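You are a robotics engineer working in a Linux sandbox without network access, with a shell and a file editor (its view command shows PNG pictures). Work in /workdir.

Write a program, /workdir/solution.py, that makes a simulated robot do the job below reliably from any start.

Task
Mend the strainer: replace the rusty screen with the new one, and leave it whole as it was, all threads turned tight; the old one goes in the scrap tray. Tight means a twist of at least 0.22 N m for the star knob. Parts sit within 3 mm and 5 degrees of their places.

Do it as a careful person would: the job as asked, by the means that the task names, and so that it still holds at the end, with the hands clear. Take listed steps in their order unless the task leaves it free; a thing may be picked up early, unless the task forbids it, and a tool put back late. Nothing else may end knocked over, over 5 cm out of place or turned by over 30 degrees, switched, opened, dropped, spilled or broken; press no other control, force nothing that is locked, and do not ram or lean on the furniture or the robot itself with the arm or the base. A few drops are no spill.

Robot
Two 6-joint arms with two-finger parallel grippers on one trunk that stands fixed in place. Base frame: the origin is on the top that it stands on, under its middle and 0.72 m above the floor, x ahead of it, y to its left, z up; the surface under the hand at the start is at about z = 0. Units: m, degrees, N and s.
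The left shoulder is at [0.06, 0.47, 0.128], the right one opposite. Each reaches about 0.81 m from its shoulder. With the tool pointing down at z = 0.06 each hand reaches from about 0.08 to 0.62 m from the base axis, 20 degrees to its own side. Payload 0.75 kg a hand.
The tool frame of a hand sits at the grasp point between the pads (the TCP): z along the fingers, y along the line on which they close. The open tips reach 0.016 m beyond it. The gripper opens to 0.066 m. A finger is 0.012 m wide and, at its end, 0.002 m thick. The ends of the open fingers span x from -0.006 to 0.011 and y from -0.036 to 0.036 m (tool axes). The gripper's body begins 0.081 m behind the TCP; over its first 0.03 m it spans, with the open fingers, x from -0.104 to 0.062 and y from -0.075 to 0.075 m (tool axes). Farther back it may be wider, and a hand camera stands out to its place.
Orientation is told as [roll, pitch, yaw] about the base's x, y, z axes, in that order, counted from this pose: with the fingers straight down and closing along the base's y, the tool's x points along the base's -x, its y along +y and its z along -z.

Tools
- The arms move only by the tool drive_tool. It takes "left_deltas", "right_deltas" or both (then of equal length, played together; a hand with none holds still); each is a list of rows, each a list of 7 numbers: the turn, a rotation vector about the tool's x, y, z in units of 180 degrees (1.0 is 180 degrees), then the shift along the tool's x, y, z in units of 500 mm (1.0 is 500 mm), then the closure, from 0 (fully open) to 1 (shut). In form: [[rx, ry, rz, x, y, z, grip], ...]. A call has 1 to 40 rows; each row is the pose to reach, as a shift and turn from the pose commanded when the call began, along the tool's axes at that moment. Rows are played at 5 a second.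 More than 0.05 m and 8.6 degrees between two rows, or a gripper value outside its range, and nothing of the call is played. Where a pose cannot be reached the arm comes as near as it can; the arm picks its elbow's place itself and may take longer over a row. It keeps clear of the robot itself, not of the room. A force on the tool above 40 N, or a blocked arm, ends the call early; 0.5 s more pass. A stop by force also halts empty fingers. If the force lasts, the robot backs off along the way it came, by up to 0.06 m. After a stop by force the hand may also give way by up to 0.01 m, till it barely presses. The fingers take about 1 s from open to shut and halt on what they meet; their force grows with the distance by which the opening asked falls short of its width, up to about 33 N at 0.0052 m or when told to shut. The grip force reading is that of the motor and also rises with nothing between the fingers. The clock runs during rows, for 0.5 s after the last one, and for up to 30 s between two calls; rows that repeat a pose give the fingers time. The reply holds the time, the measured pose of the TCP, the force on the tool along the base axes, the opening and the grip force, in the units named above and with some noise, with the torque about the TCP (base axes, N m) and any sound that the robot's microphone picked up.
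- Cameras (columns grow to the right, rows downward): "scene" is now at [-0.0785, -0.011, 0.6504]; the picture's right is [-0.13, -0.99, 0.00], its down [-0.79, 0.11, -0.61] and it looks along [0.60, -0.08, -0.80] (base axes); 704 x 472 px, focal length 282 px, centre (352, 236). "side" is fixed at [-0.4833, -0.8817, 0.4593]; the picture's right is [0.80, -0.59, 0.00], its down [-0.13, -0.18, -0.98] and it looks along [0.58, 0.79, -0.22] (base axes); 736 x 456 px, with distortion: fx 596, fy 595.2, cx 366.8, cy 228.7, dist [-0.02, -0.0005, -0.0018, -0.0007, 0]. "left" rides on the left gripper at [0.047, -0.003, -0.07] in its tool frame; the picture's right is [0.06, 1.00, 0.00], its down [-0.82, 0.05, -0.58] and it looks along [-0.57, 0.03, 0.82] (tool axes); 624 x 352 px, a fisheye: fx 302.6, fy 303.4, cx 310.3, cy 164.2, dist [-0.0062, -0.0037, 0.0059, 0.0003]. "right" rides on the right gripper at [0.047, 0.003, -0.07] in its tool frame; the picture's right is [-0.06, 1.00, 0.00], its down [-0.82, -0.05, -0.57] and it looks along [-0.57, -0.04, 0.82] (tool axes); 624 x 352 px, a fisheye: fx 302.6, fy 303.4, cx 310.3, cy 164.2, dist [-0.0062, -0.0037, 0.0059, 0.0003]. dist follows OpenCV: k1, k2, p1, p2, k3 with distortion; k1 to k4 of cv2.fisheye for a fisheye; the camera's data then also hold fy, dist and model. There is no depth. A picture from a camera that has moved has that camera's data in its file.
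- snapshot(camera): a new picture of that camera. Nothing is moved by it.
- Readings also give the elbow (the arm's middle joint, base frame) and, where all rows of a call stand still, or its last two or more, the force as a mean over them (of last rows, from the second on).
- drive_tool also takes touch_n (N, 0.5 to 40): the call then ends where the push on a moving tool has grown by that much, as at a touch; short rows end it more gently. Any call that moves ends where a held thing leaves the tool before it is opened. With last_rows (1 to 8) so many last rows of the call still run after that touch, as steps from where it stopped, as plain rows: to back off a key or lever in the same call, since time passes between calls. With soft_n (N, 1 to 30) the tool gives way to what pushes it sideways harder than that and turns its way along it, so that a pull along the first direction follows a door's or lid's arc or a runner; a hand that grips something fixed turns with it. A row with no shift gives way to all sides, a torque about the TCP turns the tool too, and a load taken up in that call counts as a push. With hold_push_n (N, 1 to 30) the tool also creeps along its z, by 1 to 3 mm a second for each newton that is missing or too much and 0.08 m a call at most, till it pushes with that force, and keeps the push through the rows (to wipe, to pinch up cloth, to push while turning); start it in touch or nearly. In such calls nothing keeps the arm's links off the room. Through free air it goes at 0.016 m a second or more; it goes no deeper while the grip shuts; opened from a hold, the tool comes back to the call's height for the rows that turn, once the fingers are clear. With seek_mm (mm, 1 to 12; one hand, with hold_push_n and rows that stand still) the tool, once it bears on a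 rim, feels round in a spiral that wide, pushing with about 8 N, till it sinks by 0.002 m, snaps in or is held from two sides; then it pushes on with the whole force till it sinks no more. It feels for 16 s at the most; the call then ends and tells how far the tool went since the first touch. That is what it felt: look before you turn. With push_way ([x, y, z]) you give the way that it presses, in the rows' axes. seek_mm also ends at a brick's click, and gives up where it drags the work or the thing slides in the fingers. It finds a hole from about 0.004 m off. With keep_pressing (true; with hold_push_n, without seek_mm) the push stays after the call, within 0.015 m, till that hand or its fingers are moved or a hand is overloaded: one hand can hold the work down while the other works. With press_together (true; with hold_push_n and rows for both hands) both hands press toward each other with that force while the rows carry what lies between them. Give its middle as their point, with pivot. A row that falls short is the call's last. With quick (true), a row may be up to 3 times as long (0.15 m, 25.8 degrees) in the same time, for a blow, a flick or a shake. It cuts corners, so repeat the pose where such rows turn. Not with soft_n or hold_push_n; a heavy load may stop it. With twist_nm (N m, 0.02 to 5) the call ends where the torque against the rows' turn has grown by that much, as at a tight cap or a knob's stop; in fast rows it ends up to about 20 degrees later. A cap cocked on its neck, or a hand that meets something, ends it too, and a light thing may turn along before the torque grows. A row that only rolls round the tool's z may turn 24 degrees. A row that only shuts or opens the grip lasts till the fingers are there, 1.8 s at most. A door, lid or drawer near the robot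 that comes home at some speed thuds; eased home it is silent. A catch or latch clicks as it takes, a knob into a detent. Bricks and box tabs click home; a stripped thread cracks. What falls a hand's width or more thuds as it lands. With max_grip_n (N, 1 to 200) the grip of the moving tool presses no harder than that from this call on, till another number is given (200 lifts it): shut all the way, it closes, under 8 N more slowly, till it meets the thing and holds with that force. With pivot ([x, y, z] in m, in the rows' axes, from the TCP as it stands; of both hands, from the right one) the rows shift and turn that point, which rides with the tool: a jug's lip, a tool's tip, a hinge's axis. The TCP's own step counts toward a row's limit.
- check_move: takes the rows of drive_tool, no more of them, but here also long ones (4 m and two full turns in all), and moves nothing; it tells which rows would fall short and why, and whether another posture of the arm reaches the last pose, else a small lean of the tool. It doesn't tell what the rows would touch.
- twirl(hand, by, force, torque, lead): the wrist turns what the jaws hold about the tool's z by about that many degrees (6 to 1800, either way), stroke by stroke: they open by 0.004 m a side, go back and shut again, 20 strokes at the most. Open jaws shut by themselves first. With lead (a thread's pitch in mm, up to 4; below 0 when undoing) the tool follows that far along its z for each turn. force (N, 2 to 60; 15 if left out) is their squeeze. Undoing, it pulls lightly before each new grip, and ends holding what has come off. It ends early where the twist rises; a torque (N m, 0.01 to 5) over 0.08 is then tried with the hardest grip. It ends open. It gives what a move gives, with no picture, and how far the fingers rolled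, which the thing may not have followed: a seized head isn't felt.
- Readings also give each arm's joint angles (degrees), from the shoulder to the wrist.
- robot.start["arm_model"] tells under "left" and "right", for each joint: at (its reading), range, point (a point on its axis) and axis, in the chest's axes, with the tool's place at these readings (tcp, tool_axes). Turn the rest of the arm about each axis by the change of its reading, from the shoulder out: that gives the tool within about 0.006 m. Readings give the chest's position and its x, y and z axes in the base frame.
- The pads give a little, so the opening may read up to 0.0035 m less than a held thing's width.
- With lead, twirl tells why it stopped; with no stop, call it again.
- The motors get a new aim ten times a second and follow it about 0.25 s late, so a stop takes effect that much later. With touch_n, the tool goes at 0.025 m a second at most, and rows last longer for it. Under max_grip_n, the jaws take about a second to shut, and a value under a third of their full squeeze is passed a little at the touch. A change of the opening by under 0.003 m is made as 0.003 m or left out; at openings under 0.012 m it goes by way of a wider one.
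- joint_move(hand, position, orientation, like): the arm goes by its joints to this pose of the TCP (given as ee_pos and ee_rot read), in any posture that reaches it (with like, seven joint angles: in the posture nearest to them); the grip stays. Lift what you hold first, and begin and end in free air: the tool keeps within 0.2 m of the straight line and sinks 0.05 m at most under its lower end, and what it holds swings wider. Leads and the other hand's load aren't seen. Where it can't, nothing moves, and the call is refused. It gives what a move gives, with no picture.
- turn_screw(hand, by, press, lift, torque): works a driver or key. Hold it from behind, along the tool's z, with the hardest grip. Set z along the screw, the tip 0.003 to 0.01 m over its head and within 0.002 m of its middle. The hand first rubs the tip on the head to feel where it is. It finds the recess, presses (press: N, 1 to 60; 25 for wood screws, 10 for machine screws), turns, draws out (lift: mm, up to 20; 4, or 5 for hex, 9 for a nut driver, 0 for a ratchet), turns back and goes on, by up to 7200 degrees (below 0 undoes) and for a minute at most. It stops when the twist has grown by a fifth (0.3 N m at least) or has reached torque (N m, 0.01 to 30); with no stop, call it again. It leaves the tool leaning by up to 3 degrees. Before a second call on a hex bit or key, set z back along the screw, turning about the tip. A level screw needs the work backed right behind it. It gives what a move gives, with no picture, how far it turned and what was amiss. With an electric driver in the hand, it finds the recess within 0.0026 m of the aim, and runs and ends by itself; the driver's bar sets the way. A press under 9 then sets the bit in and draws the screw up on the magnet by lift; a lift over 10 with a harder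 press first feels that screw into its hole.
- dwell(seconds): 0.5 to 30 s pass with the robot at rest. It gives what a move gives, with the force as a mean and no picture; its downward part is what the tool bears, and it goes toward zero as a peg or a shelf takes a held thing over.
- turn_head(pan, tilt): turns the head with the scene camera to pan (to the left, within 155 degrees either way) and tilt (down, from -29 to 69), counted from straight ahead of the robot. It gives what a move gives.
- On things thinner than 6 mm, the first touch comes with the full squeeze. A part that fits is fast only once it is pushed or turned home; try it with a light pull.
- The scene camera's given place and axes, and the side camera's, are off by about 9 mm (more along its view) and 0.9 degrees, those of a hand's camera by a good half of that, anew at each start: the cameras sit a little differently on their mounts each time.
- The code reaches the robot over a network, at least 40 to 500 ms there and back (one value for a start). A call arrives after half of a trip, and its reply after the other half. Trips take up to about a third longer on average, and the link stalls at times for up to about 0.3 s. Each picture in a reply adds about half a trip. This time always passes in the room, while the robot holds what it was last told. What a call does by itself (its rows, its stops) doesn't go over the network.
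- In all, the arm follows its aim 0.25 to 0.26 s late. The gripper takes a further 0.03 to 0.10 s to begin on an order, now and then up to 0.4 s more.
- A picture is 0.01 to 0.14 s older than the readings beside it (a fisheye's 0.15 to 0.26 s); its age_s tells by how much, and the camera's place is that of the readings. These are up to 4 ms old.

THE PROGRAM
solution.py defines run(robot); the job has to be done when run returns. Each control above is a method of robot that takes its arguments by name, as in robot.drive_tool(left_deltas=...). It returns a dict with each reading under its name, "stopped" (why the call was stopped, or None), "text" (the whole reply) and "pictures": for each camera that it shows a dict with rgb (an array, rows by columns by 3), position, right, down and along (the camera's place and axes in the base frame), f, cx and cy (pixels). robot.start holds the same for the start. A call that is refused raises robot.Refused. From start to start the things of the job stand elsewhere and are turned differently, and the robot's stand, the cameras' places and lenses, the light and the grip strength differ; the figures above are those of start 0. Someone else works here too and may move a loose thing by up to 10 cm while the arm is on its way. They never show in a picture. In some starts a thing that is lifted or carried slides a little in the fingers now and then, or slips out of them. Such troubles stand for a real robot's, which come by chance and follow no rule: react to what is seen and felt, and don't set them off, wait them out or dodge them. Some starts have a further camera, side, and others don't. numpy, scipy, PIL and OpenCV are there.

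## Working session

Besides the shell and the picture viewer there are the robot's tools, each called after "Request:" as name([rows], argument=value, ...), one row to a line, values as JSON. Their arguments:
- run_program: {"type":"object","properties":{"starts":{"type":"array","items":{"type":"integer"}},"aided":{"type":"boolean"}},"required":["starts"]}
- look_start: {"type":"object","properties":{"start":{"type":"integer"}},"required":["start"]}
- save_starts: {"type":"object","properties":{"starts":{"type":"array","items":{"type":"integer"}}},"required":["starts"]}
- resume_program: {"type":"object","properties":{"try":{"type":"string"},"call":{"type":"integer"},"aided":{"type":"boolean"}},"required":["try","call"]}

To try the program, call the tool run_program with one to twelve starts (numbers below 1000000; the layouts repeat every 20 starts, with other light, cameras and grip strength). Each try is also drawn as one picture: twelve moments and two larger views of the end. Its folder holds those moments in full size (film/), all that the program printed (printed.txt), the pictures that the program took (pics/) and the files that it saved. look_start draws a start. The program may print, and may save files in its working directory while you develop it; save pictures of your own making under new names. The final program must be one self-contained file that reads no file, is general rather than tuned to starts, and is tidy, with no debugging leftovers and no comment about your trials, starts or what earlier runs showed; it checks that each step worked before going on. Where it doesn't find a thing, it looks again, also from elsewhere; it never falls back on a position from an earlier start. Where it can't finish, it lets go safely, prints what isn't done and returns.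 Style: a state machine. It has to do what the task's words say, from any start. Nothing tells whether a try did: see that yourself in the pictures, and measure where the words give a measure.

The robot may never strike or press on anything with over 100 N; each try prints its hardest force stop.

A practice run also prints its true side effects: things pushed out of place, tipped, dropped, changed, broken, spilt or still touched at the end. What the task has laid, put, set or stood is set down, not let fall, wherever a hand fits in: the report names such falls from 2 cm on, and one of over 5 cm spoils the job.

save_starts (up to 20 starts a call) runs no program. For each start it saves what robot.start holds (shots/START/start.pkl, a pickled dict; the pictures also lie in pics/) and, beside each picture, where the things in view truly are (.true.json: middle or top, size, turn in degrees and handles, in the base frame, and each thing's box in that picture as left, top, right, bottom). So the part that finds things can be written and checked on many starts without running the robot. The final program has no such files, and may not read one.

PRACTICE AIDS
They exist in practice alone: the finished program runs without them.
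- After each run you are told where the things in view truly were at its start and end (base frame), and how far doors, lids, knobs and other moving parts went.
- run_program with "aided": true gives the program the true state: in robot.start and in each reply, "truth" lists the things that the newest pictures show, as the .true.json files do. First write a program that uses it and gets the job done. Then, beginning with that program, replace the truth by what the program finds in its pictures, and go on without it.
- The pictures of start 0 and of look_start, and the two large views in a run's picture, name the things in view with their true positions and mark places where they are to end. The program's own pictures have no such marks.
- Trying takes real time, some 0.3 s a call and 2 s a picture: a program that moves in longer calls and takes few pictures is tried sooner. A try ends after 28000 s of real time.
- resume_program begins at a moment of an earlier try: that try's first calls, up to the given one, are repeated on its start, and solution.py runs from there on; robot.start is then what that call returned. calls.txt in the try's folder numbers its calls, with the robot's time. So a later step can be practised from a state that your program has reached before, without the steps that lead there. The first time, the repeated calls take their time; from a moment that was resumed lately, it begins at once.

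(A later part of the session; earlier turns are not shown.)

Request:
run_program(starts=[320,321,322,323,324,325,326,327,328,329,330,331], aided=false)

```text
start 320: the program ran to its end; ended at 1379 s after 517 calls; force stops 0; side effects: none; picture: runs/067_start320/film.png
truly, at the start (base frame, m): new screen middle [0.294, 0.132, 0.034], turned -38.0 degrees; strainer cover middle [0.2, 0.1, 0.075], turned -90.0 degrees; clamp bar middle [0.2, 0.1, 0.1], turned -90.0 degrees; star knob middle [0.2, 0.156, 0.118], turned -90.0 degrees; star knob middle [0.2, 0.044, 0.118], turned -90.0 degrees; scrap tray top [0.29, -0.125, 0.004], turned -90.0 degrees; leaflet middle [0.475, 0.19, 0.133], turned -89.0 degrees; burner cap middle [0.16, -0.26, 0.009], turned -102.0 degrees
truly, at the end (base frame, m): new screen middle [0.2, 0.099, 0.05], turned -38.0 degrees; strainer cover middle [0.2, 0.099, 0.075], turned -89.0 degrees; clamp bar middle [0.2, 0.099, 0.1], turned -91.0 degrees; star knob middle [0.2, 0.156, 0.119], turned -136.0 degrees; star knob middle [0.2, 0.044, 0.119], turned -17.0 degrees; rusty screen middle [0.289, -0.124, 0.038], turned -106.0 degrees; scrap tray top [0.29, -0.125, 0.004], turned -90.0 degrees; burner cap middle [0.16, -0.26, 0.009], turned -102.0 degrees; leaflet middle [0.475, 0.19, 0.133], turned -89.0 degrees; scrap tray middle [0.29, -0.125, 0.015], turned -90.0 degrees
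done: look over the bench
done: unscrew the right star knob
done: unscrew the left star knob
done: lift off the clamp bar
done: lift off the cover
done: scrap the rusty screen
done: put in the new screen
done: put on the cover
done: put on the clamp bar
done: screw on the left star knob
trouble: the right star knob is not where it was
done: screw on the right star knob
done: tighten the right star knob
done: tighten the left star knob
done: take the hands away

start 321: the program ran to its end; ended at 1340 s after 540 calls; force stops 0; side effects: none; picture: runs/067_start321/film.png
truly, at the start (base frame, m): new screen middle [0.061, 0.196, 0.034], turned -41.0 degrees; strainer cover middle [0.2, 0.0, 0.075], turned -90.0 degrees; clamp bar middle [0.2, 0.0, 0.1], turned -90.0 degrees; star knob middle [0.2, 0.056, 0.118], turned -90.0 degrees; star knob middle [0.2, -0.056, 0.118], turned -90.0 degrees; scrap tray top [0.29, -0.225, 0.004], turned -90.0 degrees; leaflet middle [0.412, 0.127, 0.133], turned -73.0 degrees; scrap tray middle [0.29, -0.225, 0.015], turned -90.0 degrees; burner cap middle [0.16, -0.36, 0.009], turned -102.0 degrees
truly, at the end (base frame, m): new screen middle [0.2, -0.001, 0.05], turned -33.0 degrees; strainer cover middle [0.2, -0.001, 0.075], turned -89.0 degrees; clamp bar middle [0.199, 0.0, 0.1], turned 89.0 degrees; star knob middle [0.2, 0.056, 0.119], turned 32.0 degrees; star knob middle [0.2, -0.056, 0.119], turned 64.0 degrees; rusty screen middle [0.29, -0.223, 0.038], turned -105.0 degrees; scrap tray top [0.29, -0.225, 0.004], turned -90.0 degrees; burner cap middle [0.16, -0.36, 0.009], turned -102.0 degrees; scrap tray middle [0.29, -0.225, 0.015], turned -90.0 degrees; leaflet middle [0.412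, 0.127, 0.133], turned -73.0 degrees
done: look over the bench
done: unscrew the right star knob
done: unscrew the left star knob
done: lift off the clamp bar
done: lift off the cover
done: scrap the rusty screen
trouble: the new screen is not where it was
done: put in the new screen
done: put on the cover
trouble: the left arm was halted: stopped in row 7 (left hand): the held thing left the tool; the commanded pose is now the measured one
done: put on the clamp bar
done: screw on the left star knob
done: screw on the right star knob
done: tighten the right star knob
done: tighten the left star knob
done: take the hands away

start 322: the program ran to its end; ended at 1410 s after 656 calls; force stops 0; side effects: none; picture: runs/067_start322/film.png
truly, at the start (base frame, m): new screen middle [0.237, 0.174, 0.034], turned 94.0 degrees; strainer cover middle [0.1, 0.1, 0.075], turned -90.0 degrees; clamp bar middle [0.1, 0.1, 0.1], turned -90.0 degrees; star knob middle [0.1, 0.156, 0.118], turned -90.0 degrees; star knob middle [0.1, 0.044, 0.118], turned -90.0 degrees; scrap tray top [0.19, -0.125, 0.004], turned -90.0 degrees; leaflet middle [0.415, 0.122, 0.133], turned -78.0 degrees; burner cap middle [0.06, -0.26, 0.009], turned -102.0 degrees
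truly, at the end (base frame, m): new screen middle [0.101, 0.1, 0.05], turned 56.0 degrees; strainer cover middle [0.101, 0.099, 0.075], turned -88.0 degrees; clamp bar middle [0.1, 0.099, 0.1], turned -91.0 degrees; star knob middle [0.1, 0.156, 0.119], turned 29.0 degrees; star knob middle [0.1, 0.044, 0.119], turned -91.0 degrees; rusty screen middle [0.191, -0.124, 0.038], turned -90.0 degrees; scrap tray top [0.19, -0.125, 0.004], turned -90.0 degrees; burner cap middle [0.06, -0.26, 0.009], turned -102.0 degrees; scrap tray middle [0.19, -0.125, 0.015], turned -90.0 degrees; leaflet middle [0.415, 0.122, 0.133], turned -78.0 degrees
done: look over the bench
done: unscrew the right star knob
done: unscrew the left star knob
done: lift off the clamp bar
done: lift off the cover
done: scrap the rusty screen
trouble: the new screen is not where it was
done: put in the new screen
done: put on the cover
done: put on the clamp bar
done: screw on the left star knob
done: screw on the right star knob
done: tighten the right star knob
done: tighten the left star knob
done: take the hands away

start 323: the program ran to its end; ended at 1249 s after 499 calls; force stops 0; side effects: none; picture: runs/067_start323/film.png
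truly, at the start (base frame, m): new screen middle [0.143, 0.006, 0.034], turned 136.0 degrees; strainer cover middle [0.2, 0.1, 0.075], turned -90.0 degrees; clamp bar middle [0.2, 0.1, 0.1], turned -90.0 degrees; star knob middle [0.2, 0.156, 0.118], turned -90.0 degrees; star knob middle [0.2, 0.044, 0.118], turned -90.0 degrees; scrap tray top [0.29, -0.125, 0.004], turned -90.0 degrees; leaflet middle [0.454, 0.208, 0.133], turned -102.0 degrees; burner cap middle [0.16, -0.26, 0.009], turned -102.0 degrees
truly, at the end (base frame, m): new screen middle [0.2, 0.1, 0.05], turned 150.0 degrees; strainer cover middle [0.199, 0.099, 0.075], turned -89.0 degrees; clamp bar middle [0.2, 0.101, 0.1], turned -91.0 degrees; star knob middle [0.2, 0.156, 0.119], turned 47.0 degrees; star knob middle [0.2, 0.044, 0.119], turned -16.0 degrees; rusty screen middle [0.29, -0.125, 0.038], turned -105.0 degrees; scrap tray top [0.29, -0.125, 0.004], turned -90.0 degrees; burner cap middle [0.16, -0.26, 0.009], turned -102.0 degrees; leaflet middle [0.454, 0.208, 0.133], turned -102.0 degrees; scrap tray middle [0.29, -0.125, 0.015], turned -90.0 degrees
done: look over the bench
done: unscrew the right star knob
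done: unscrew the left star knob
done: lift off the clamp bar
done: lift off the cover
done: scrap the rusty screen
done: put in the new screen
done: put on the cover
done: put on the clamp bar
done: screw on the left star knob
done: screw on the right star knob
done: tighten the right star knob
done: tighten the left star knob
done: take the hands away

start 324: the program ran to its end; ended at 1426 s after 591 calls; force stops 0; side effects: none; picture: runs/067_start324/film.png
truly, at the start (base frame, m): new screen middle [0.176, 0.016, 0.034], turned -131.0 degrees; strainer cover middle [0.1, 0.1, 0.075], turned -90.0 degrees; clamp bar middle [0.1, 0.1, 0.1], turned -90.0 degrees; star knob middle [0.1, 0.156, 0.118], turned -90.0 degrees; star knob middle [0.1, 0.044, 0.118], turned -90.0 degrees; scrap tray top [0.19, -0.125, 0.004], turned -90.0 degrees; leaflet middle [0.381, 0.197, 0.133], turned -94.0 degrees; burner cap middle [0.06, -0.26, 0.009], turned -102.0 degrees
truly, at the end (base frame, m): new screen middle [0.101, 0.1, 0.05], turned -166.0 degrees; strainer cover middle [0.1, 0.1, 0.075], turned -88.0 degrees; clamp bar middle [0.1, 0.099, 0.1], turned -91.0 degrees; star knob middle [0.1, 0.156, 0.119], turned 28.0 degrees; star knob middle [0.1, 0.044, 0.119], turned -93.0 degrees; rusty screen middle [0.19, -0.124, 0.038], turned -90.0 degrees; scrap tray top [0.19, -0.125, 0.004], turned -90.0 degrees; leaflet middle [0.381, 0.197, 0.133], turned -94.0 degrees; burner cap middle [0.06, -0.26, 0.009], turned -102.0 degrees; scrap tray middle [0.19, -0.125, 0.015], turned -90.0 degrees
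done: look over the bench
done: unscrew the right star knob
done: unscrew the left star knob
done: lift off the clamp bar
done: lift off the cover
done: scrap the rusty screen
done: put in the new screen
done: put on the cover
trouble: the left arm was halted: stopped in row 4 (left hand): the held thing left the tool; the commanded pose is now the measured one
trouble: the left arm was halted: stopped in row 9 (left hand): the held thing left the tool; the commanded pose is now the measured one
done: put on the clamp bar
done: screw on the left star knob
done: screw on the right star knob
done: tighten the right star knob
done: tighten the left star knob
done: take the hands away

start 325: the program ran to its end; ended at 1384 s after 560 calls; force stops 0; side effects: none; picture: runs/067_start325/film.png
truly, at the start (base frame, m): new screen middle [0.13, 0.221, 0.034], turned 79.0 degrees; strainer cover middle [0.15, 0.05, 0.075], turned -90.0 degrees; clamp bar middle [0.15, 0.05, 0.1], turned -90.0 degrees; star knob middle [0.15, 0.106, 0.118], turned -90.0 degrees; star knob middle [0.15, -0.006, 0.118], turned -90.0 degrees; scrap tray top [0.24, -0.175, 0.004], turned -90.0 degrees; leaflet middle [0.428, 0.103, 0.133], turned -93.0 degrees; scrap tray middle [0.24, -0.175, 0.015], turned -90.0 degrees; burner cap middle [0.11, -0.31, 0.009], turned -102.0 degrees
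truly, at the end (base frame, m): new screen middle [0.151, 0.05, 0.05], turned 25.0 degrees; strainer cover middle [0.15, 0.049, 0.075], turned -90.0 degrees; clamp bar middle [0.15, 0.049, 0.1], turned -91.0 degrees; star knob middle [0.15, 0.106, 0.119], turned 32.0 degrees; star knob middle [0.15, -0.006, 0.119], turned 70.0 degrees; rusty screen middle [0.239, -0.173, 0.038], turned -106.0 degrees; scrap tray top [0.24, -0.175, 0.004], turned -90.0 degrees; burner cap middle [0.11, -0.31, 0.009], turned -102.0 degrees; scrap tray middle [0.24, -0.175, 0.015], turned -90.0 degrees; leaflet middle [0.428, 0.103, 0.133], turned -93.0 degrees
done: look over the bench
done: unscrew the right star knob
done: unscrew the left star knob
done: lift off the clamp bar
done: lift off the cover
done: scrap the rusty screen
trouble: the new screen is not where it was
done: put in the new screen
done: put on the cover
done: put on the clamp bar
done: screw on the left star knob
done: screw on the right star knob
done: tighten the right star knob
done: tighten the left star knob
done: take the hands away

start 326: the program ran to its end; ended at 1378 s after 633 calls; force stops 0; side effects: none; picture: runs/067_start326/film.png
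truly, at the start (base frame, m): new screen middle [0.165, 0.168, 0.034], turned 9.0 degrees; strainer cover middle [0.1, 0.05, 0.075], turned -90.0 degrees; clamp bar middle [0.1, 0.05, 0.1], turned -90.0 degrees; star knob middle [0.1, 0.106, 0.118], turned -90.0 degrees; star knob middle [0.1, -0.006, 0.118], turned -90.0 degrees; scrap tray top [0.19, -0.175, 0.004], turned -90.0 degrees; leaflet middle [0.331, 0.158, 0.133], turned -83.0 degrees; scrap tray middle [0.19, -0.175, 0.015], turned -90.0 degrees
truly, at the end (base frame, m): new screen middle [0.101, 0.049, 0.05], turned 10.0 degrees; strainer cover middle [0.101, 0.049, 0.075], turned -87.0 degrees; clamp bar middle [0.1, 0.049, 0.1], turned -91.0 degrees; star knob middle [0.1, 0.106, 0.119], turned 146.0 degrees; star knob middle [0.1, -0.006, 0.119], turned -148.0 degrees; rusty screen middle [0.191, -0.174, 0.038], turned -106.0 degrees; scrap tray top [0.19, -0.175, 0.004], turned -90.0 degrees; leaflet middle [0.331, 0.158, 0.133], turned -83.0 degrees; burner cap middle [0.06, -0.31, 0.009], turned -102.0 degrees; scrap tray middle [0.19, -0.175, 0.015], turned -90.0 degrees
done: look over the bench
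done: unscrew the right star knob
done: unscrew the left star knob
done: lift off the clamp bar
done: lift off the cover
done: scrap the rusty screen
done: put in the new screen
done: put on the cover
done: put on the clamp bar
done: screw on the left star knob
done: screw on the right star knob
done: tighten the right star knob
done: tighten the left star knob
done: take the hands away

start 327: the program ran to its end; ended at 1224 s after 501 calls; force stops 0; side effects: none; picture: runs/067_start327/film.png
truly, at the start (base frame, m): new screen middle [0.081, 0.118, 0.034], turned -120.0 degrees; strainer cover middle [0.2, 0.1, 0.075], turned -90.0 degrees; clamp bar middle [0.2, 0.1, 0.1], turned -90.0 degrees; star knob middle [0.2, 0.156, 0.118], turned -90.0 degrees; star knob middle [0.2, 0.044, 0.118], turned -90.0 degrees; scrap tray top [0.29, -0.125, 0.004], turned -90.0 degrees; leaflet middle [0.496, 0.088, 0.133], turned -84.0 degrees; burner cap middle [0.16, -0.26, 0.009], turned -102.0 degrees
truly, at the end (base frame, m): new screen middle [0.201, 0.1, 0.05], turned -104.0 degrees; strainer cover middle [0.201, 0.1, 0.075], turned -91.0 degrees; clamp bar middle [0.199, 0.099, 0.1], turned -90.0 degrees; star knob middle [0.2, 0.156, 0.119], turned 42.0 degrees; star knob middle [0.2, 0.044, 0.119], turned -78.0 degrees; rusty screen middle [0.29, -0.124, 0.038], turned -105.0 degrees; scrap tray top [0.29, -0.125, 0.004], turned -90.0 degrees; burner cap middle [0.16, -0.26, 0.009], turned -102.0 degrees; scrap tray middle [0.29, -0.125, 0.015], turned -90.0 degrees
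done: look over the bench
done: unscrew the right star knob
done: unscrew the left star knob
done: lift off the clamp bar
done: lift off the cover
done: scrap the rusty screen
done: put in the new screen
done: put on the cover
done: put on the clamp bar
done: screw on the left star knob
done: screw on the right star knob
done: tighten the right star knob
done: tighten the left star knob
done: take the hands away

start 328: the program ran to its end; ended at 1325 s after 541 calls; force stops 0; side effects: none; picture: runs/067_start328/film.png
truly, at the start (base frame, m): new screen middle [0.232, 0.284, 0.034], turned 98.0 degrees; strainer cover middle [0.2, 0.0, 0.075], turned -90.0 degrees; clamp bar middle [0.2, 0.0, 0.1], turned -90.0 degrees; star knob middle [0.2, 0.056, 0.118], turned -90.0 degrees; star knob middle [0.2, -0.056, 0.118], turned -90.0 degrees; scrap tray top [0.29, -0.225, 0.004], turned -90.0 degrees; leaflet middle [0.494, 0.037, 0.133], turned -93.0 degrees; scrap tray middle [0.29, -0.225, 0.015], turned -90.0 degrees; burner cap middle [0.16, -0.36, 0.009], turned -102.0 degrees
truly, at the end (base frame, m): new screen middle [0.201, -0.001, 0.05], turned 54.0 degrees; strainer cover middle [0.2, 0.001, 0.075], turned -89.0 degrees; clamp bar middle [0.199, 0.001, 0.1], turned -91.0 degrees; star knob middle [0.2, 0.056, 0.119], turned 39.0 degrees; star knob middle [0.2, -0.056, 0.119], turned 61.0 degrees; rusty screen middle [0.289, -0.223, 0.038], turned -106.0 degrees; scrap tray top [0.29, -0.225, 0.004], turned -90.0 degrees; burner cap middle [0.16, -0.36, 0.009], turned -102.0 degrees; scrap tray middle [0.29, -0.225, 0.015], turned -90.0 degrees
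done: look over the bench
done: unscrew the right star knob
done: unscrew the left star knob
done: lift off the clamp bar
done: lift off the cover
done: scrap the rusty screen
done: put in the new screen
done: put on the cover
done: put on the clamp bar
done: screw on the left star knob
done: screw on the right star knob
done: tighten the right star knob
done: tighten the left star knob
done: take the hands away

start 329: the program ran to its end; ended at 1168 s after 514 calls; force stops 0; side effects: none; picture: runs/067_start329/film.png
truly, at the start (base frame, m): new screen middle [0.114, 0.105, 0.034], turned -67.0 degrees; strainer cover middle [0.2, 0.1, 0.075], turned -90.0 degrees; clamp bar middle [0.2, 0.1, 0.1], turned -90.0 degrees; star knob middle [0.2, 0.156, 0.118], turned -90.0 degrees; star knob middle [0.2, 0.044, 0.118], turned -90.0 degrees; scrap tray top [0.29, -0.125, 0.004], turned -90.0 degrees; leaflet middle [0.506, 0.099, 0.133], turned -97.0 degrees; burner cap middle [0.16, -0.26, 0.009], turned -102.0 degrees
truly, at the end (base frame, m): new screen middle [0.2, 0.1, 0.05], turned -52.0 degrees; strainer cover middle [0.2, 0.099, 0.075], turned -91.0 degrees; clamp bar middle [0.2, 0.099, 0.1], turned -91.0 degrees; star knob middle [0.2, 0.156, 0.119], turned 37.0 degrees; star knob middle [0.2, 0.044, 0.119], turned 36.0 degrees; rusty screen middle [0.29, -0.125, 0.038], turned -106.0 degrees; scrap tray top [0.29, -0.125, 0.004], turned -90.0 degrees; burner cap middle [0.16, -0.26, 0.009], turned -102.0 degrees; scrap tray middle [0.29, -0.125, 0.015], turned -90.0 degrees
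done: look over the bench
done: unscrew the right star knob
done: unscrew the left star knob
done: lift off the clamp bar
done: lift off the cover
done: scrap the rusty screen
done: put in the new screen
done: put on the cover
done: put on the clamp bar
done: screw on the left star knob
done: screw on the right star knob
done: tighten the right star knob
done: tighten the left star knob
done: take the hands away

start 330: the program ran to its end; ended at 1205 s after 511 calls; force stops 0; side effects: none; picture: runs/067_start330/film.png
truly, at the start (base frame, m): new screen middle [0.257, 0.165, 0.034], turned -11.0 degrees; strainer cover middle [0.2, 0.05, 0.075], turned -90.0 degrees; clamp bar middle [0.2, 0.05, 0.1], turned -90.0 degrees; star knob middle [0.2, 0.106, 0.118], turned -90.0 degrees; star knob middle [0.2, -0.006, 0.118], turned -90.0 degrees; scrap tray top [0.29, -0.175, 0.004], turned -90.0 degrees; leaflet middle [0.496, 0.052, 0.133], turned -93.0 degrees; scrap tray middle [0.29, -0.175, 0.015], turned -90.0 degrees; burner cap middle [0.16, -0.31, 0.009], turned -102.0 degrees
truly, at the end (base frame, m): new screen middle [0.2, 0.049, 0.05], turned -10.0 degrees; strainer cover middle [0.2, 0.05, 0.075], turned -91.0 degrees; clamp bar middle [0.199, 0.049, 0.1], turned -91.0 degrees; star knob middle [0.2, 0.106, 0.119], turned -19.0 degrees; star knob middle [0.2, -0.006, 0.119], turned -119.0 degrees; rusty screen middle [0.289, -0.172, 0.038], turned -105.0 degrees; scrap tray top [0.29, -0.175, 0.004], turned -90.0 degrees; burner cap middle [0.16, -0.31, 0.009], turned -102.0 degrees; scrap tray middle [0.29, -0.175, 0.015], turned -90.0 degrees
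done: look over the bench
done: unscrew the right star knob
done: unscrew the left star knob
done: lift off the clamp bar
done: lift off the cover
done: scrap the rusty screen
done: put in the new screen
done: put on the cover
done: put on the clamp bar
done: screw on the left star knob
done: screw on the right star knob
done: tighten the right star knob
done: tighten the left star knob
done: take the hands away

start 331: the program ran to its end; ended at 1569 s after 563 calls; force stops 0; side effects: none; picture: runs/067_start331/film.png
truly, at the start (base frame, m): new screen middle [0.089, 0.189, 0.034], turned -154.0 degrees; strainer cover middle [0.15, 0.05, 0.075], turned -90.0 degrees; clamp bar middle [0.15, 0.05, 0.1], turned -90.0 degrees; star knob middle [0.15, 0.106, 0.118], turned -90.0 degrees; star knob middle [0.15, -0.006, 0.118], turned -90.0 degrees; scrap tray top [0.24, -0.175, 0.004], turned -90.0 degrees; leaflet middle [0.454, -0.069, 0.133], turned -85.0 degrees; scrap tray middle [0.24, -0.175, 0.015], turned -90.0 degrees; burner cap middle [0.11, -0.31, 0.009], turned -102.0 degrees
truly, at the end (base frame, m): new screen middle [0.15, 0.05, 0.05], turned -169.0 degrees; strainer cover middle [0.15, 0.05, 0.075], turned -90.0 degrees; clamp bar middle [0.15, 0.05, 0.1], turned -91.0 degrees; star knob middle [0.15, 0.106, 0.119], turned 91.0 degrees; star knob middle [0.15, -0.006, 0.119], turned -109.0 degrees; rusty screen middle [0.238, -0.174, 0.038], turned -105.0 degrees; scrap tray top [0.24, -0.175, 0.004], turned -90.0 degrees; burner cap middle [0.11, -0.31, 0.009], turned -102.0 degrees; scrap tray middle [0.24, -0.175, 0.015], turned -90.0 degrees
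done: look over the bench
done: unscrew the right star knob
done: unscrew the left star knob
done: lift off the clamp bar
done: lift off the cover
done: scrap the rusty screen
done: put in the new screen
done: put on the cover
done: put on the clamp bar
trouble: the left star knob is not where it was
done: screw on the left star knob
done: screw on the right star knob
done: tighten the right star knob
done: tighten the left star knob
done: take the hands away
```

```bash
cd /workdir && md5sum solution.py && wc -l solution.py && ls runs | tail -15
```

```text
3d6347839326383bba9204d643335568  solution.py
2091 solution.py
064_start162
065_start162
066_start162
067_start320
067_start321
067_start322
067_start323
067_start324
067_start325
067_start326
067_start327
067_start328
067_start329
067_start330
067_start331
```

View /workdir/runs/067_start324/film.png

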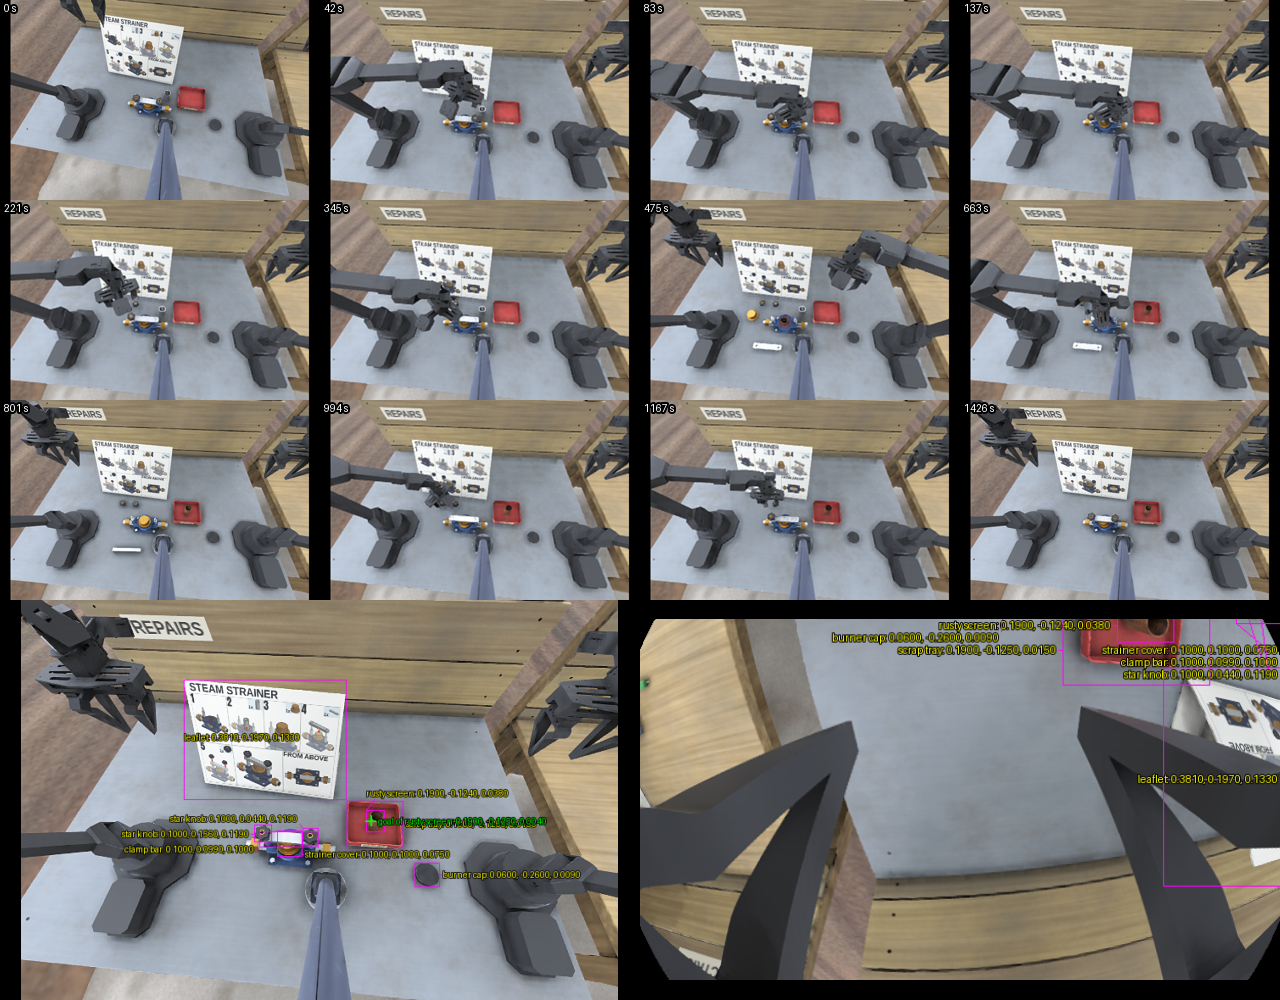

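Request:
run_program(starts=[332,333,334,335,336,337,338,339], aided=false)

```text
start 332: the program ran to its end; ended at 1305 s after 517 calls; force stops 0; side effects: none; picture: runs/068_start332/film.png
truly, at the start (base frame, m): new screen middle [0.294, 0.024, 0.034], turned 110.0 degrees; strainer cover middle [0.2, 0.05, 0.075], turned -90.0 degrees; clamp bar middle [0.2, 0.05, 0.1], turned -90.0 degrees; star knob middle [0.2, 0.106, 0.118], turned -90.0 degrees; star knob middle [0.2, -0.006, 0.118], turned -90.0 degrees; scrap tray top [0.29, -0.175, 0.004], turned -90.0 degrees; leaflet middle [0.493, 0.062, 0.133], turned -97.0 degrees; scrap tray middle [0.29, -0.175, 0.015], turned -90.0 degrees; burner cap middle [0.16, -0.31, 0.009], turned -102.0 degrees
truly, at the end (base frame, m): new screen middle [0.2, 0.049, 0.05], turned 95.0 degrees; strainer cover middle [0.2, 0.05, 0.075], turned -95.0 degrees; clamp bar middle [0.2, 0.049, 0.1], turned -91.0 degrees; star knob middle [0.2, 0.106, 0.119], turned 43.0 degrees; star knob middle [0.2, -0.006, 0.119], turned -117.0 degrees; rusty screen middle [0.29, -0.174, 0.038], turned -105.0 degrees; scrap tray top [0.29, -0.175, 0.004], turned -90.0 degrees; burner cap middle [0.16, -0.31, 0.009], turned -102.0 degrees; scrap tray middle [0.29, -0.175, 0.015], turned -90.0 degrees
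done: look over the bench
done: unscrew the right star knob
done: unscrew the left star knob
done: lift off the clamp bar
done: lift off the cover
done: scrap the rusty screen
done: put in the new screen
done: put on the cover
done: put on the clamp bar
done: screw on the left star knob
done: screw on the right star knob
done: tighten the right star knob
done: tighten the left star knob
done: take the hands away

start 333: the program ran to its end; ended at 1275 s after 552 calls; force stops 0; side effects: none; picture: runs/068_start333/film.png
truly, at the start (base frame, m): new screen middle [0.12, 0.213, 0.034], turned -4.0 degrees; strainer cover middle [0.15, 0.05, 0.075], turned -90.0 degrees; clamp bar middle [0.15, 0.05, 0.1], turned -90.0 degrees; star knob middle [0.15, 0.106, 0.118], turned -90.0 degrees; star knob middle [0.15, -0.006, 0.118], turned -90.0 degrees; scrap tray top [0.24, -0.175, 0.004], turned -90.0 degrees; leaflet middle [0.426, 0.118, 0.133], turned -91.0 degrees; scrap tray middle [0.24, -0.175, 0.015], turned -90.0 degrees; burner cap middle [0.11, -0.31, 0.009], turned -102.0 degrees
truly, at the end (base frame, m): new screen middle [0.15, 0.049, 0.05], turned -5.0 degrees; strainer cover middle [0.15, 0.049, 0.075], turned -89.0 degrees; clamp bar middle [0.149, 0.049, 0.1], turned -91.0 degrees; star knob middle [0.15, 0.106, 0.119], turned 34.0 degrees; star knob middle [0.15, -0.006, 0.119], turned -168.0 degrees; rusty screen middle [0.24, -0.173, 0.038], turned -106.0 degrees; scrap tray top [0.24, -0.175, 0.004], turned -90.0 degrees; burner cap middle [0.11, -0.31, 0.009], turned -102.0 degrees; scrap tray middle [0.24, -0.175, 0.015], turned -90.0 degrees; leaflet middle [0.426, 0.118, 0.133], turned -91.0 degrees
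done: look over the bench
done: unscrew the right star knob
done: unscrew the left star knob
done: lift off the clamp bar
done: lift off the cover
done: scrap the rusty screen
done: put in the new screen
done: put on the cover
done: put on the clamp bar
done: screw on the left star knob
done: screw on the right star knob
done: tighten the right star knob
done: tighten the left star knob
done: take the hands away

start 334: the program ran to its end; ended at 1419 s after 520 calls; force stops 0; side effects: none; picture: runs/068_start334/film.png
truly, at the start (base frame, m): new screen middle [0.346, 0.163, 0.034], turned -25.0 degrees; strainer cover middle [0.2, 0.0, 0.075], turned -90.0 degrees; clamp bar middle [0.2, 0.0, 0.1], turned -90.0 degrees; star knob middle [0.2, 0.056, 0.118], turned -90.0 degrees; star knob middle [0.2, -0.056, 0.118], turned -90.0 degrees; scrap tray top [0.29, -0.225, 0.004], turned -90.0 degrees; leaflet middle [0.494, -0.104, 0.133], turned -84.0 degrees; scrap tray middle [0.29, -0.225, 0.015], turned -90.0 degrees; burner cap middle [0.16, -0.36, 0.009], turned -102.0 degrees
truly, at the end (base frame, m): new screen middle [0.2, -0.001, 0.05], turned -40.0 degrees; strainer cover middle [0.2, 0.0, 0.075], turned -91.0 degrees; clamp bar middle [0.2, -0.001, 0.1], turned -91.0 degrees; star knob middle [0.2, 0.056, 0.119], turned 92.0 degrees; star knob middle [0.2, -0.056, 0.119], turned -146.0 degrees; rusty screen middle [0.29, -0.222, 0.038], turned -106.0 degrees; scrap tray top [0.29, -0.225, 0.004], turned -90.0 degrees; burner cap middle [0.16, -0.36, 0.009], turned -102.0 degrees; scrap tray middle [0.29, -0.225, 0.015], turned -90.0 degrees
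done: look over the bench
done: unscrew the right star knob
done: unscrew the left star knob
done: lift off the clamp bar
done: lift off the cover
done: scrap the rusty screen
done: put in the new screen
done: put on the cover
done: put on the clamp bar
done: screw on the left star knob
done: screw on the right star knob
done: tighten the right star knob
done: tighten the left star knob
done: take the hands away

start 335: the program ran to its end; ended at 1256 s after 532 calls; force stops 0; side effects: none; picture: runs/068_start335/film.png
truly, at the start (base frame, m): new screen middle [0.189, 0.239, 0.034], turned 109.0 degrees; strainer cover middle [0.2, 0.05, 0.075], turned -90.0 degrees; clamp bar middle [0.2, 0.05, 0.1], turned -90.0 degrees; star knob middle [0.2, 0.106, 0.118], turned -90.0 degrees; star knob middle [0.2, -0.006, 0.118], turned -90.0 degrees; scrap tray top [0.29, -0.175, 0.004], turned -90.0 degrees; leaflet middle [0.518, -0.025, 0.133], turned -78.0 degrees; scrap tray middle [0.29, -0.175, 0.015], turned -90.0 degrees; burner cap middle [0.16, -0.31, 0.009], turned -102.0 degrees
truly, at the end (base frame, m): new screen middle [0.199, 0.05, 0.05], turned 109.0 degrees; strainer cover middle [0.2, 0.049, 0.075], turned -91.0 degrees; clamp bar middle [0.2, 0.049, 0.1], turned -91.0 degrees; star knob middle [0.2, 0.106, 0.119], turned 158.0 degrees; star knob middle [0.2, -0.006, 0.119], turned -22.0 degrees; rusty screen middle [0.289, -0.175, 0.038], turned -120.0 degrees; scrap tray top [0.29, -0.175, 0.004], turned -90.0 degrees; burner cap middle [0.16, -0.31, 0.009], turned -102.0 degrees; scrap tray middle [0.29, -0.175, 0.015], turned -90.0 degrees
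done: look over the bench
done: unscrew the right star knob
done: unscrew the left star knob
done: lift off the clamp bar
done: lift off the cover
done: scrap the rusty screen
done: put in the new screen
done: put on the cover
done: put on the clamp bar
done: screw on the left star knob
done: screw on the right star knob
done: tighten the right star knob
done: tighten the left star knob
done: take the hands away

start 336: the program ran to its end; ended at 1343 s after 535 calls; force stops 0; side effects: none; picture: runs/068_start336/film.png
truly, at the start (base frame, m): new screen middle [0.302, 0.259, 0.034], turned 169.0 degrees; strainer cover middle [0.2, 0.0, 0.075], turned -90.0 degrees; clamp bar middle [0.2, 0.0, 0.1], turned -90.0 degrees; star knob middle [0.2, 0.056, 0.118], turned -90.0 degrees; star knob middle [0.2, -0.056, 0.118], turned -90.0 degrees; scrap tray top [0.29, -0.225, 0.004], turned -90.0 degrees; leaflet middle [0.481, 0.106, 0.133], turned -85.0 degrees; scrap tray middle [0.29, -0.225, 0.015], turned -90.0 degrees; burner cap middle [0.16, -0.36, 0.009], turned -102.0 degrees
truly, at the end (base frame, m): new screen middle [0.2, 0.0, 0.05], turned 139.0 degrees; strainer cover middle [0.201, 0.0, 0.075], turned -91.0 degrees; clamp bar middle [0.2, -0.001, 0.1], turned -91.0 degrees; star knob middle [0.2, 0.056, 0.119], turned 160.0 degrees; star knob middle [0.2, -0.056, 0.119], turned -120.0 degrees; rusty screen middle [0.29, -0.222, 0.038], turned -106.0 degrees; scrap tray top [0.29, -0.225, 0.004], turned -90.0 degrees; burner cap middle [0.16, -0.36, 0.009], turned -102.0 degrees; scrap tray middle [0.29, -0.225, 0.015], turned -90.0 degrees; leaflet middle [0.481, 0.106, 0.133], turned -85.0 degrees
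done: look over the bench
done: unscrew the right star knob
done: unscrew the left star knob
done: lift off the clamp bar
done: lift off the cover
done: scrap the rusty screen
done: put in the new screen
done: put on the cover
done: put on the clamp bar
done: screw on the left star knob
trouble: the right star knob is not where it was
done: screw on the right star knob
done: tighten the right star knob
done: tighten the left star knob
done: take the hands away

start 337: the program ran to its end; ended at 1147 s after 499 calls; force stops 0; side effects: none; picture: runs/068_start337/film.png
truly, at the start (base frame, m): new screen middle [0.222, 0.165, 0.034], turned -12.0 degrees; strainer cover middle [0.15, 0.05, 0.075], turned -90.0 degrees; clamp bar middle [0.15, 0.05, 0.1], turned -90.0 degrees; star knob middle [0.15, 0.106, 0.118], turned -90.0 degrees; star knob middle [0.15, -0.006, 0.118], turned -90.0 degrees; scrap tray top [0.24, -0.175, 0.004], turned -90.0 degrees; leaflet middle [0.464, -0.013, 0.133], turned -99.0 degrees; scrap tray middle [0.24, -0.175, 0.015], turned -90.0 degrees; burner cap middle [0.11, -0.31, 0.009], turned -102.0 degrees
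truly, at the end (base frame, m): new screen middle [0.15, 0.05, 0.05], turned -42.0 degrees; strainer cover middle [0.15, 0.05, 0.075], turned -90.0 degrees; clamp bar middle [0.15, 0.049, 0.1], turned -91.0 degrees; star knob middle [0.15, 0.106, 0.119], turned 158.0 degrees; star knob middle [0.15, -0.006, 0.119], turned -170.0 degrees; rusty screen middle [0.239, -0.174, 0.038], turned -105.0 degrees; scrap tray top [0.24, -0.175, 0.004], turned -90.0 degrees; burner cap middle [0.11, -0.31, 0.009], turned -102.0 degrees; scrap tray middle [0.24, -0.175, 0.015], turned -90.0 degrees
done: look over the bench
done: unscrew the right star knob
done: unscrew the left star knob
done: lift off the clamp bar
done: lift off the cover
done: scrap the rusty screen
done: put in the new screen
done: put on the cover
done: put on the clamp bar
done: screw on the left star knob
done: screw on the right star knob
done: tighten the right star knob
done: tighten the left star knob
done: take the hands away

start 338: the program ran to its end; ended at 1229 s after 512 calls; force stops 0; side effects: none; picture: runs/068_start338/film.png
truly, at the start (base frame, m): new screen middle [0.085, 0.121, 0.034], turned 16.0 degrees; strainer cover middle [0.2, 0.1, 0.075], turned -90.0 degrees; clamp bar middle [0.2, 0.1, 0.1], turned -90.0 degrees; star knob middle [0.2, 0.156, 0.118], turned -90.0 degrees; star knob middle [0.2, 0.044, 0.118], turned -90.0 degrees; scrap tray top [0.29, -0.125, 0.004], turned -90.0 degrees; leaflet middle [0.45, 0.233, 0.133], turned -91.0 degrees; burner cap middle [0.16, -0.26, 0.009], turned -102.0 degrees
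truly, at the end (base frame, m): new screen middle [0.201, 0.099, 0.05], turned 32.0 degrees; strainer cover middle [0.201, 0.099, 0.075], turned -93.0 degrees; clamp bar middle [0.2, 0.1, 0.1], turned -91.0 degrees; star knob middle [0.2, 0.156, 0.119], turned -146.0 degrees; star knob middle [0.2, 0.044, 0.119], turned 37.0 degrees; rusty screen middle [0.288, -0.127, 0.038], turned -120.0 degrees; scrap tray top [0.29, -0.125, 0.004], turned -90.0 degrees; burner cap middle [0.16, -0.26, 0.009], turned -102.0 degrees; leaflet middle [0.45, 0.233, 0.133], turned -91.0 degrees; scrap tray middle [0.29, -0.125, 0.015], turned -90.0 degrees
done: look over the bench
done: unscrew the right star knob
done: unscrew the left star knob
done: lift off the clamp bar
done: lift off the cover
done: scrap the rusty screen
done: put in the new screen
done: put on the cover
done: put on the clamp bar
done: screw on the left star knob
done: screw on the right star knob
done: tighten the right star knob
done: tighten the left star knob
done: take the hands away

start 339: the program ran to its end; ended at 1443 s after 546 calls; force stops 0; side effects: none; picture: runs/068_start339/film.png
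truly, at the start (base frame, m): new screen middle [0.06, 0.099, 0.034], turned 175.0 degrees; strainer cover middle [0.2, 0.1, 0.075], turned -90.0 degrees; clamp bar middle [0.2, 0.1, 0.1], turned -90.0 degrees; star knob middle [0.2, 0.156, 0.118], turned -90.0 degrees; star knob middle [0.2, 0.044, 0.118], turned -90.0 degrees; scrap tray top [0.29, -0.125, 0.004], turned -90.0 degrees; scrap tray middle [0.29, -0.125, 0.015], turned -90.0 degrees; leaflet middle [0.501, 0.062, 0.133], turned -86.0 degrees; burner cap middle [0.16, -0.26, 0.009], turned -102.0 degrees
truly, at the end (base frame, m): new screen middle [0.201, 0.099, 0.05], turned -157.0 degrees; strainer cover middle [0.2, 0.101, 0.075], turned -92.0 degrees; clamp bar middle [0.2, 0.099, 0.1], turned -91.0 degrees; star knob middle [0.2, 0.156, 0.119], turned 43.0 degrees; star knob middle [0.2, 0.044, 0.119], turned -83.0 degrees; rusty screen middle [0.286, -0.123, 0.038], turned -106.0 degrees; scrap tray top [0.29, -0.125, 0.004], turned -90.0 degrees; burner cap middle [0.16, -0.26, 0.009], turned -102.0 degrees; scrap tray middle [0.29, -0.125, 0.015], turned -90.0 degrees
done: look over the bench
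done: unscrew the right star knob
done: unscrew the left star knob
done: lift off the clamp bar
done: lift off the cover
trouble: the right arm was halted: stopped in row 11 (right hand): the held thing left the tool; the commanded pose is now the measured one
done: scrap the rusty screen
done: put in the new screen
done: put on the cover
done: put on the clamp bar
done: screw on the left star knob
done: screw on the right star knob
done: tighten the right star knob
done: tighten the left star knob
done: take the hands away
```

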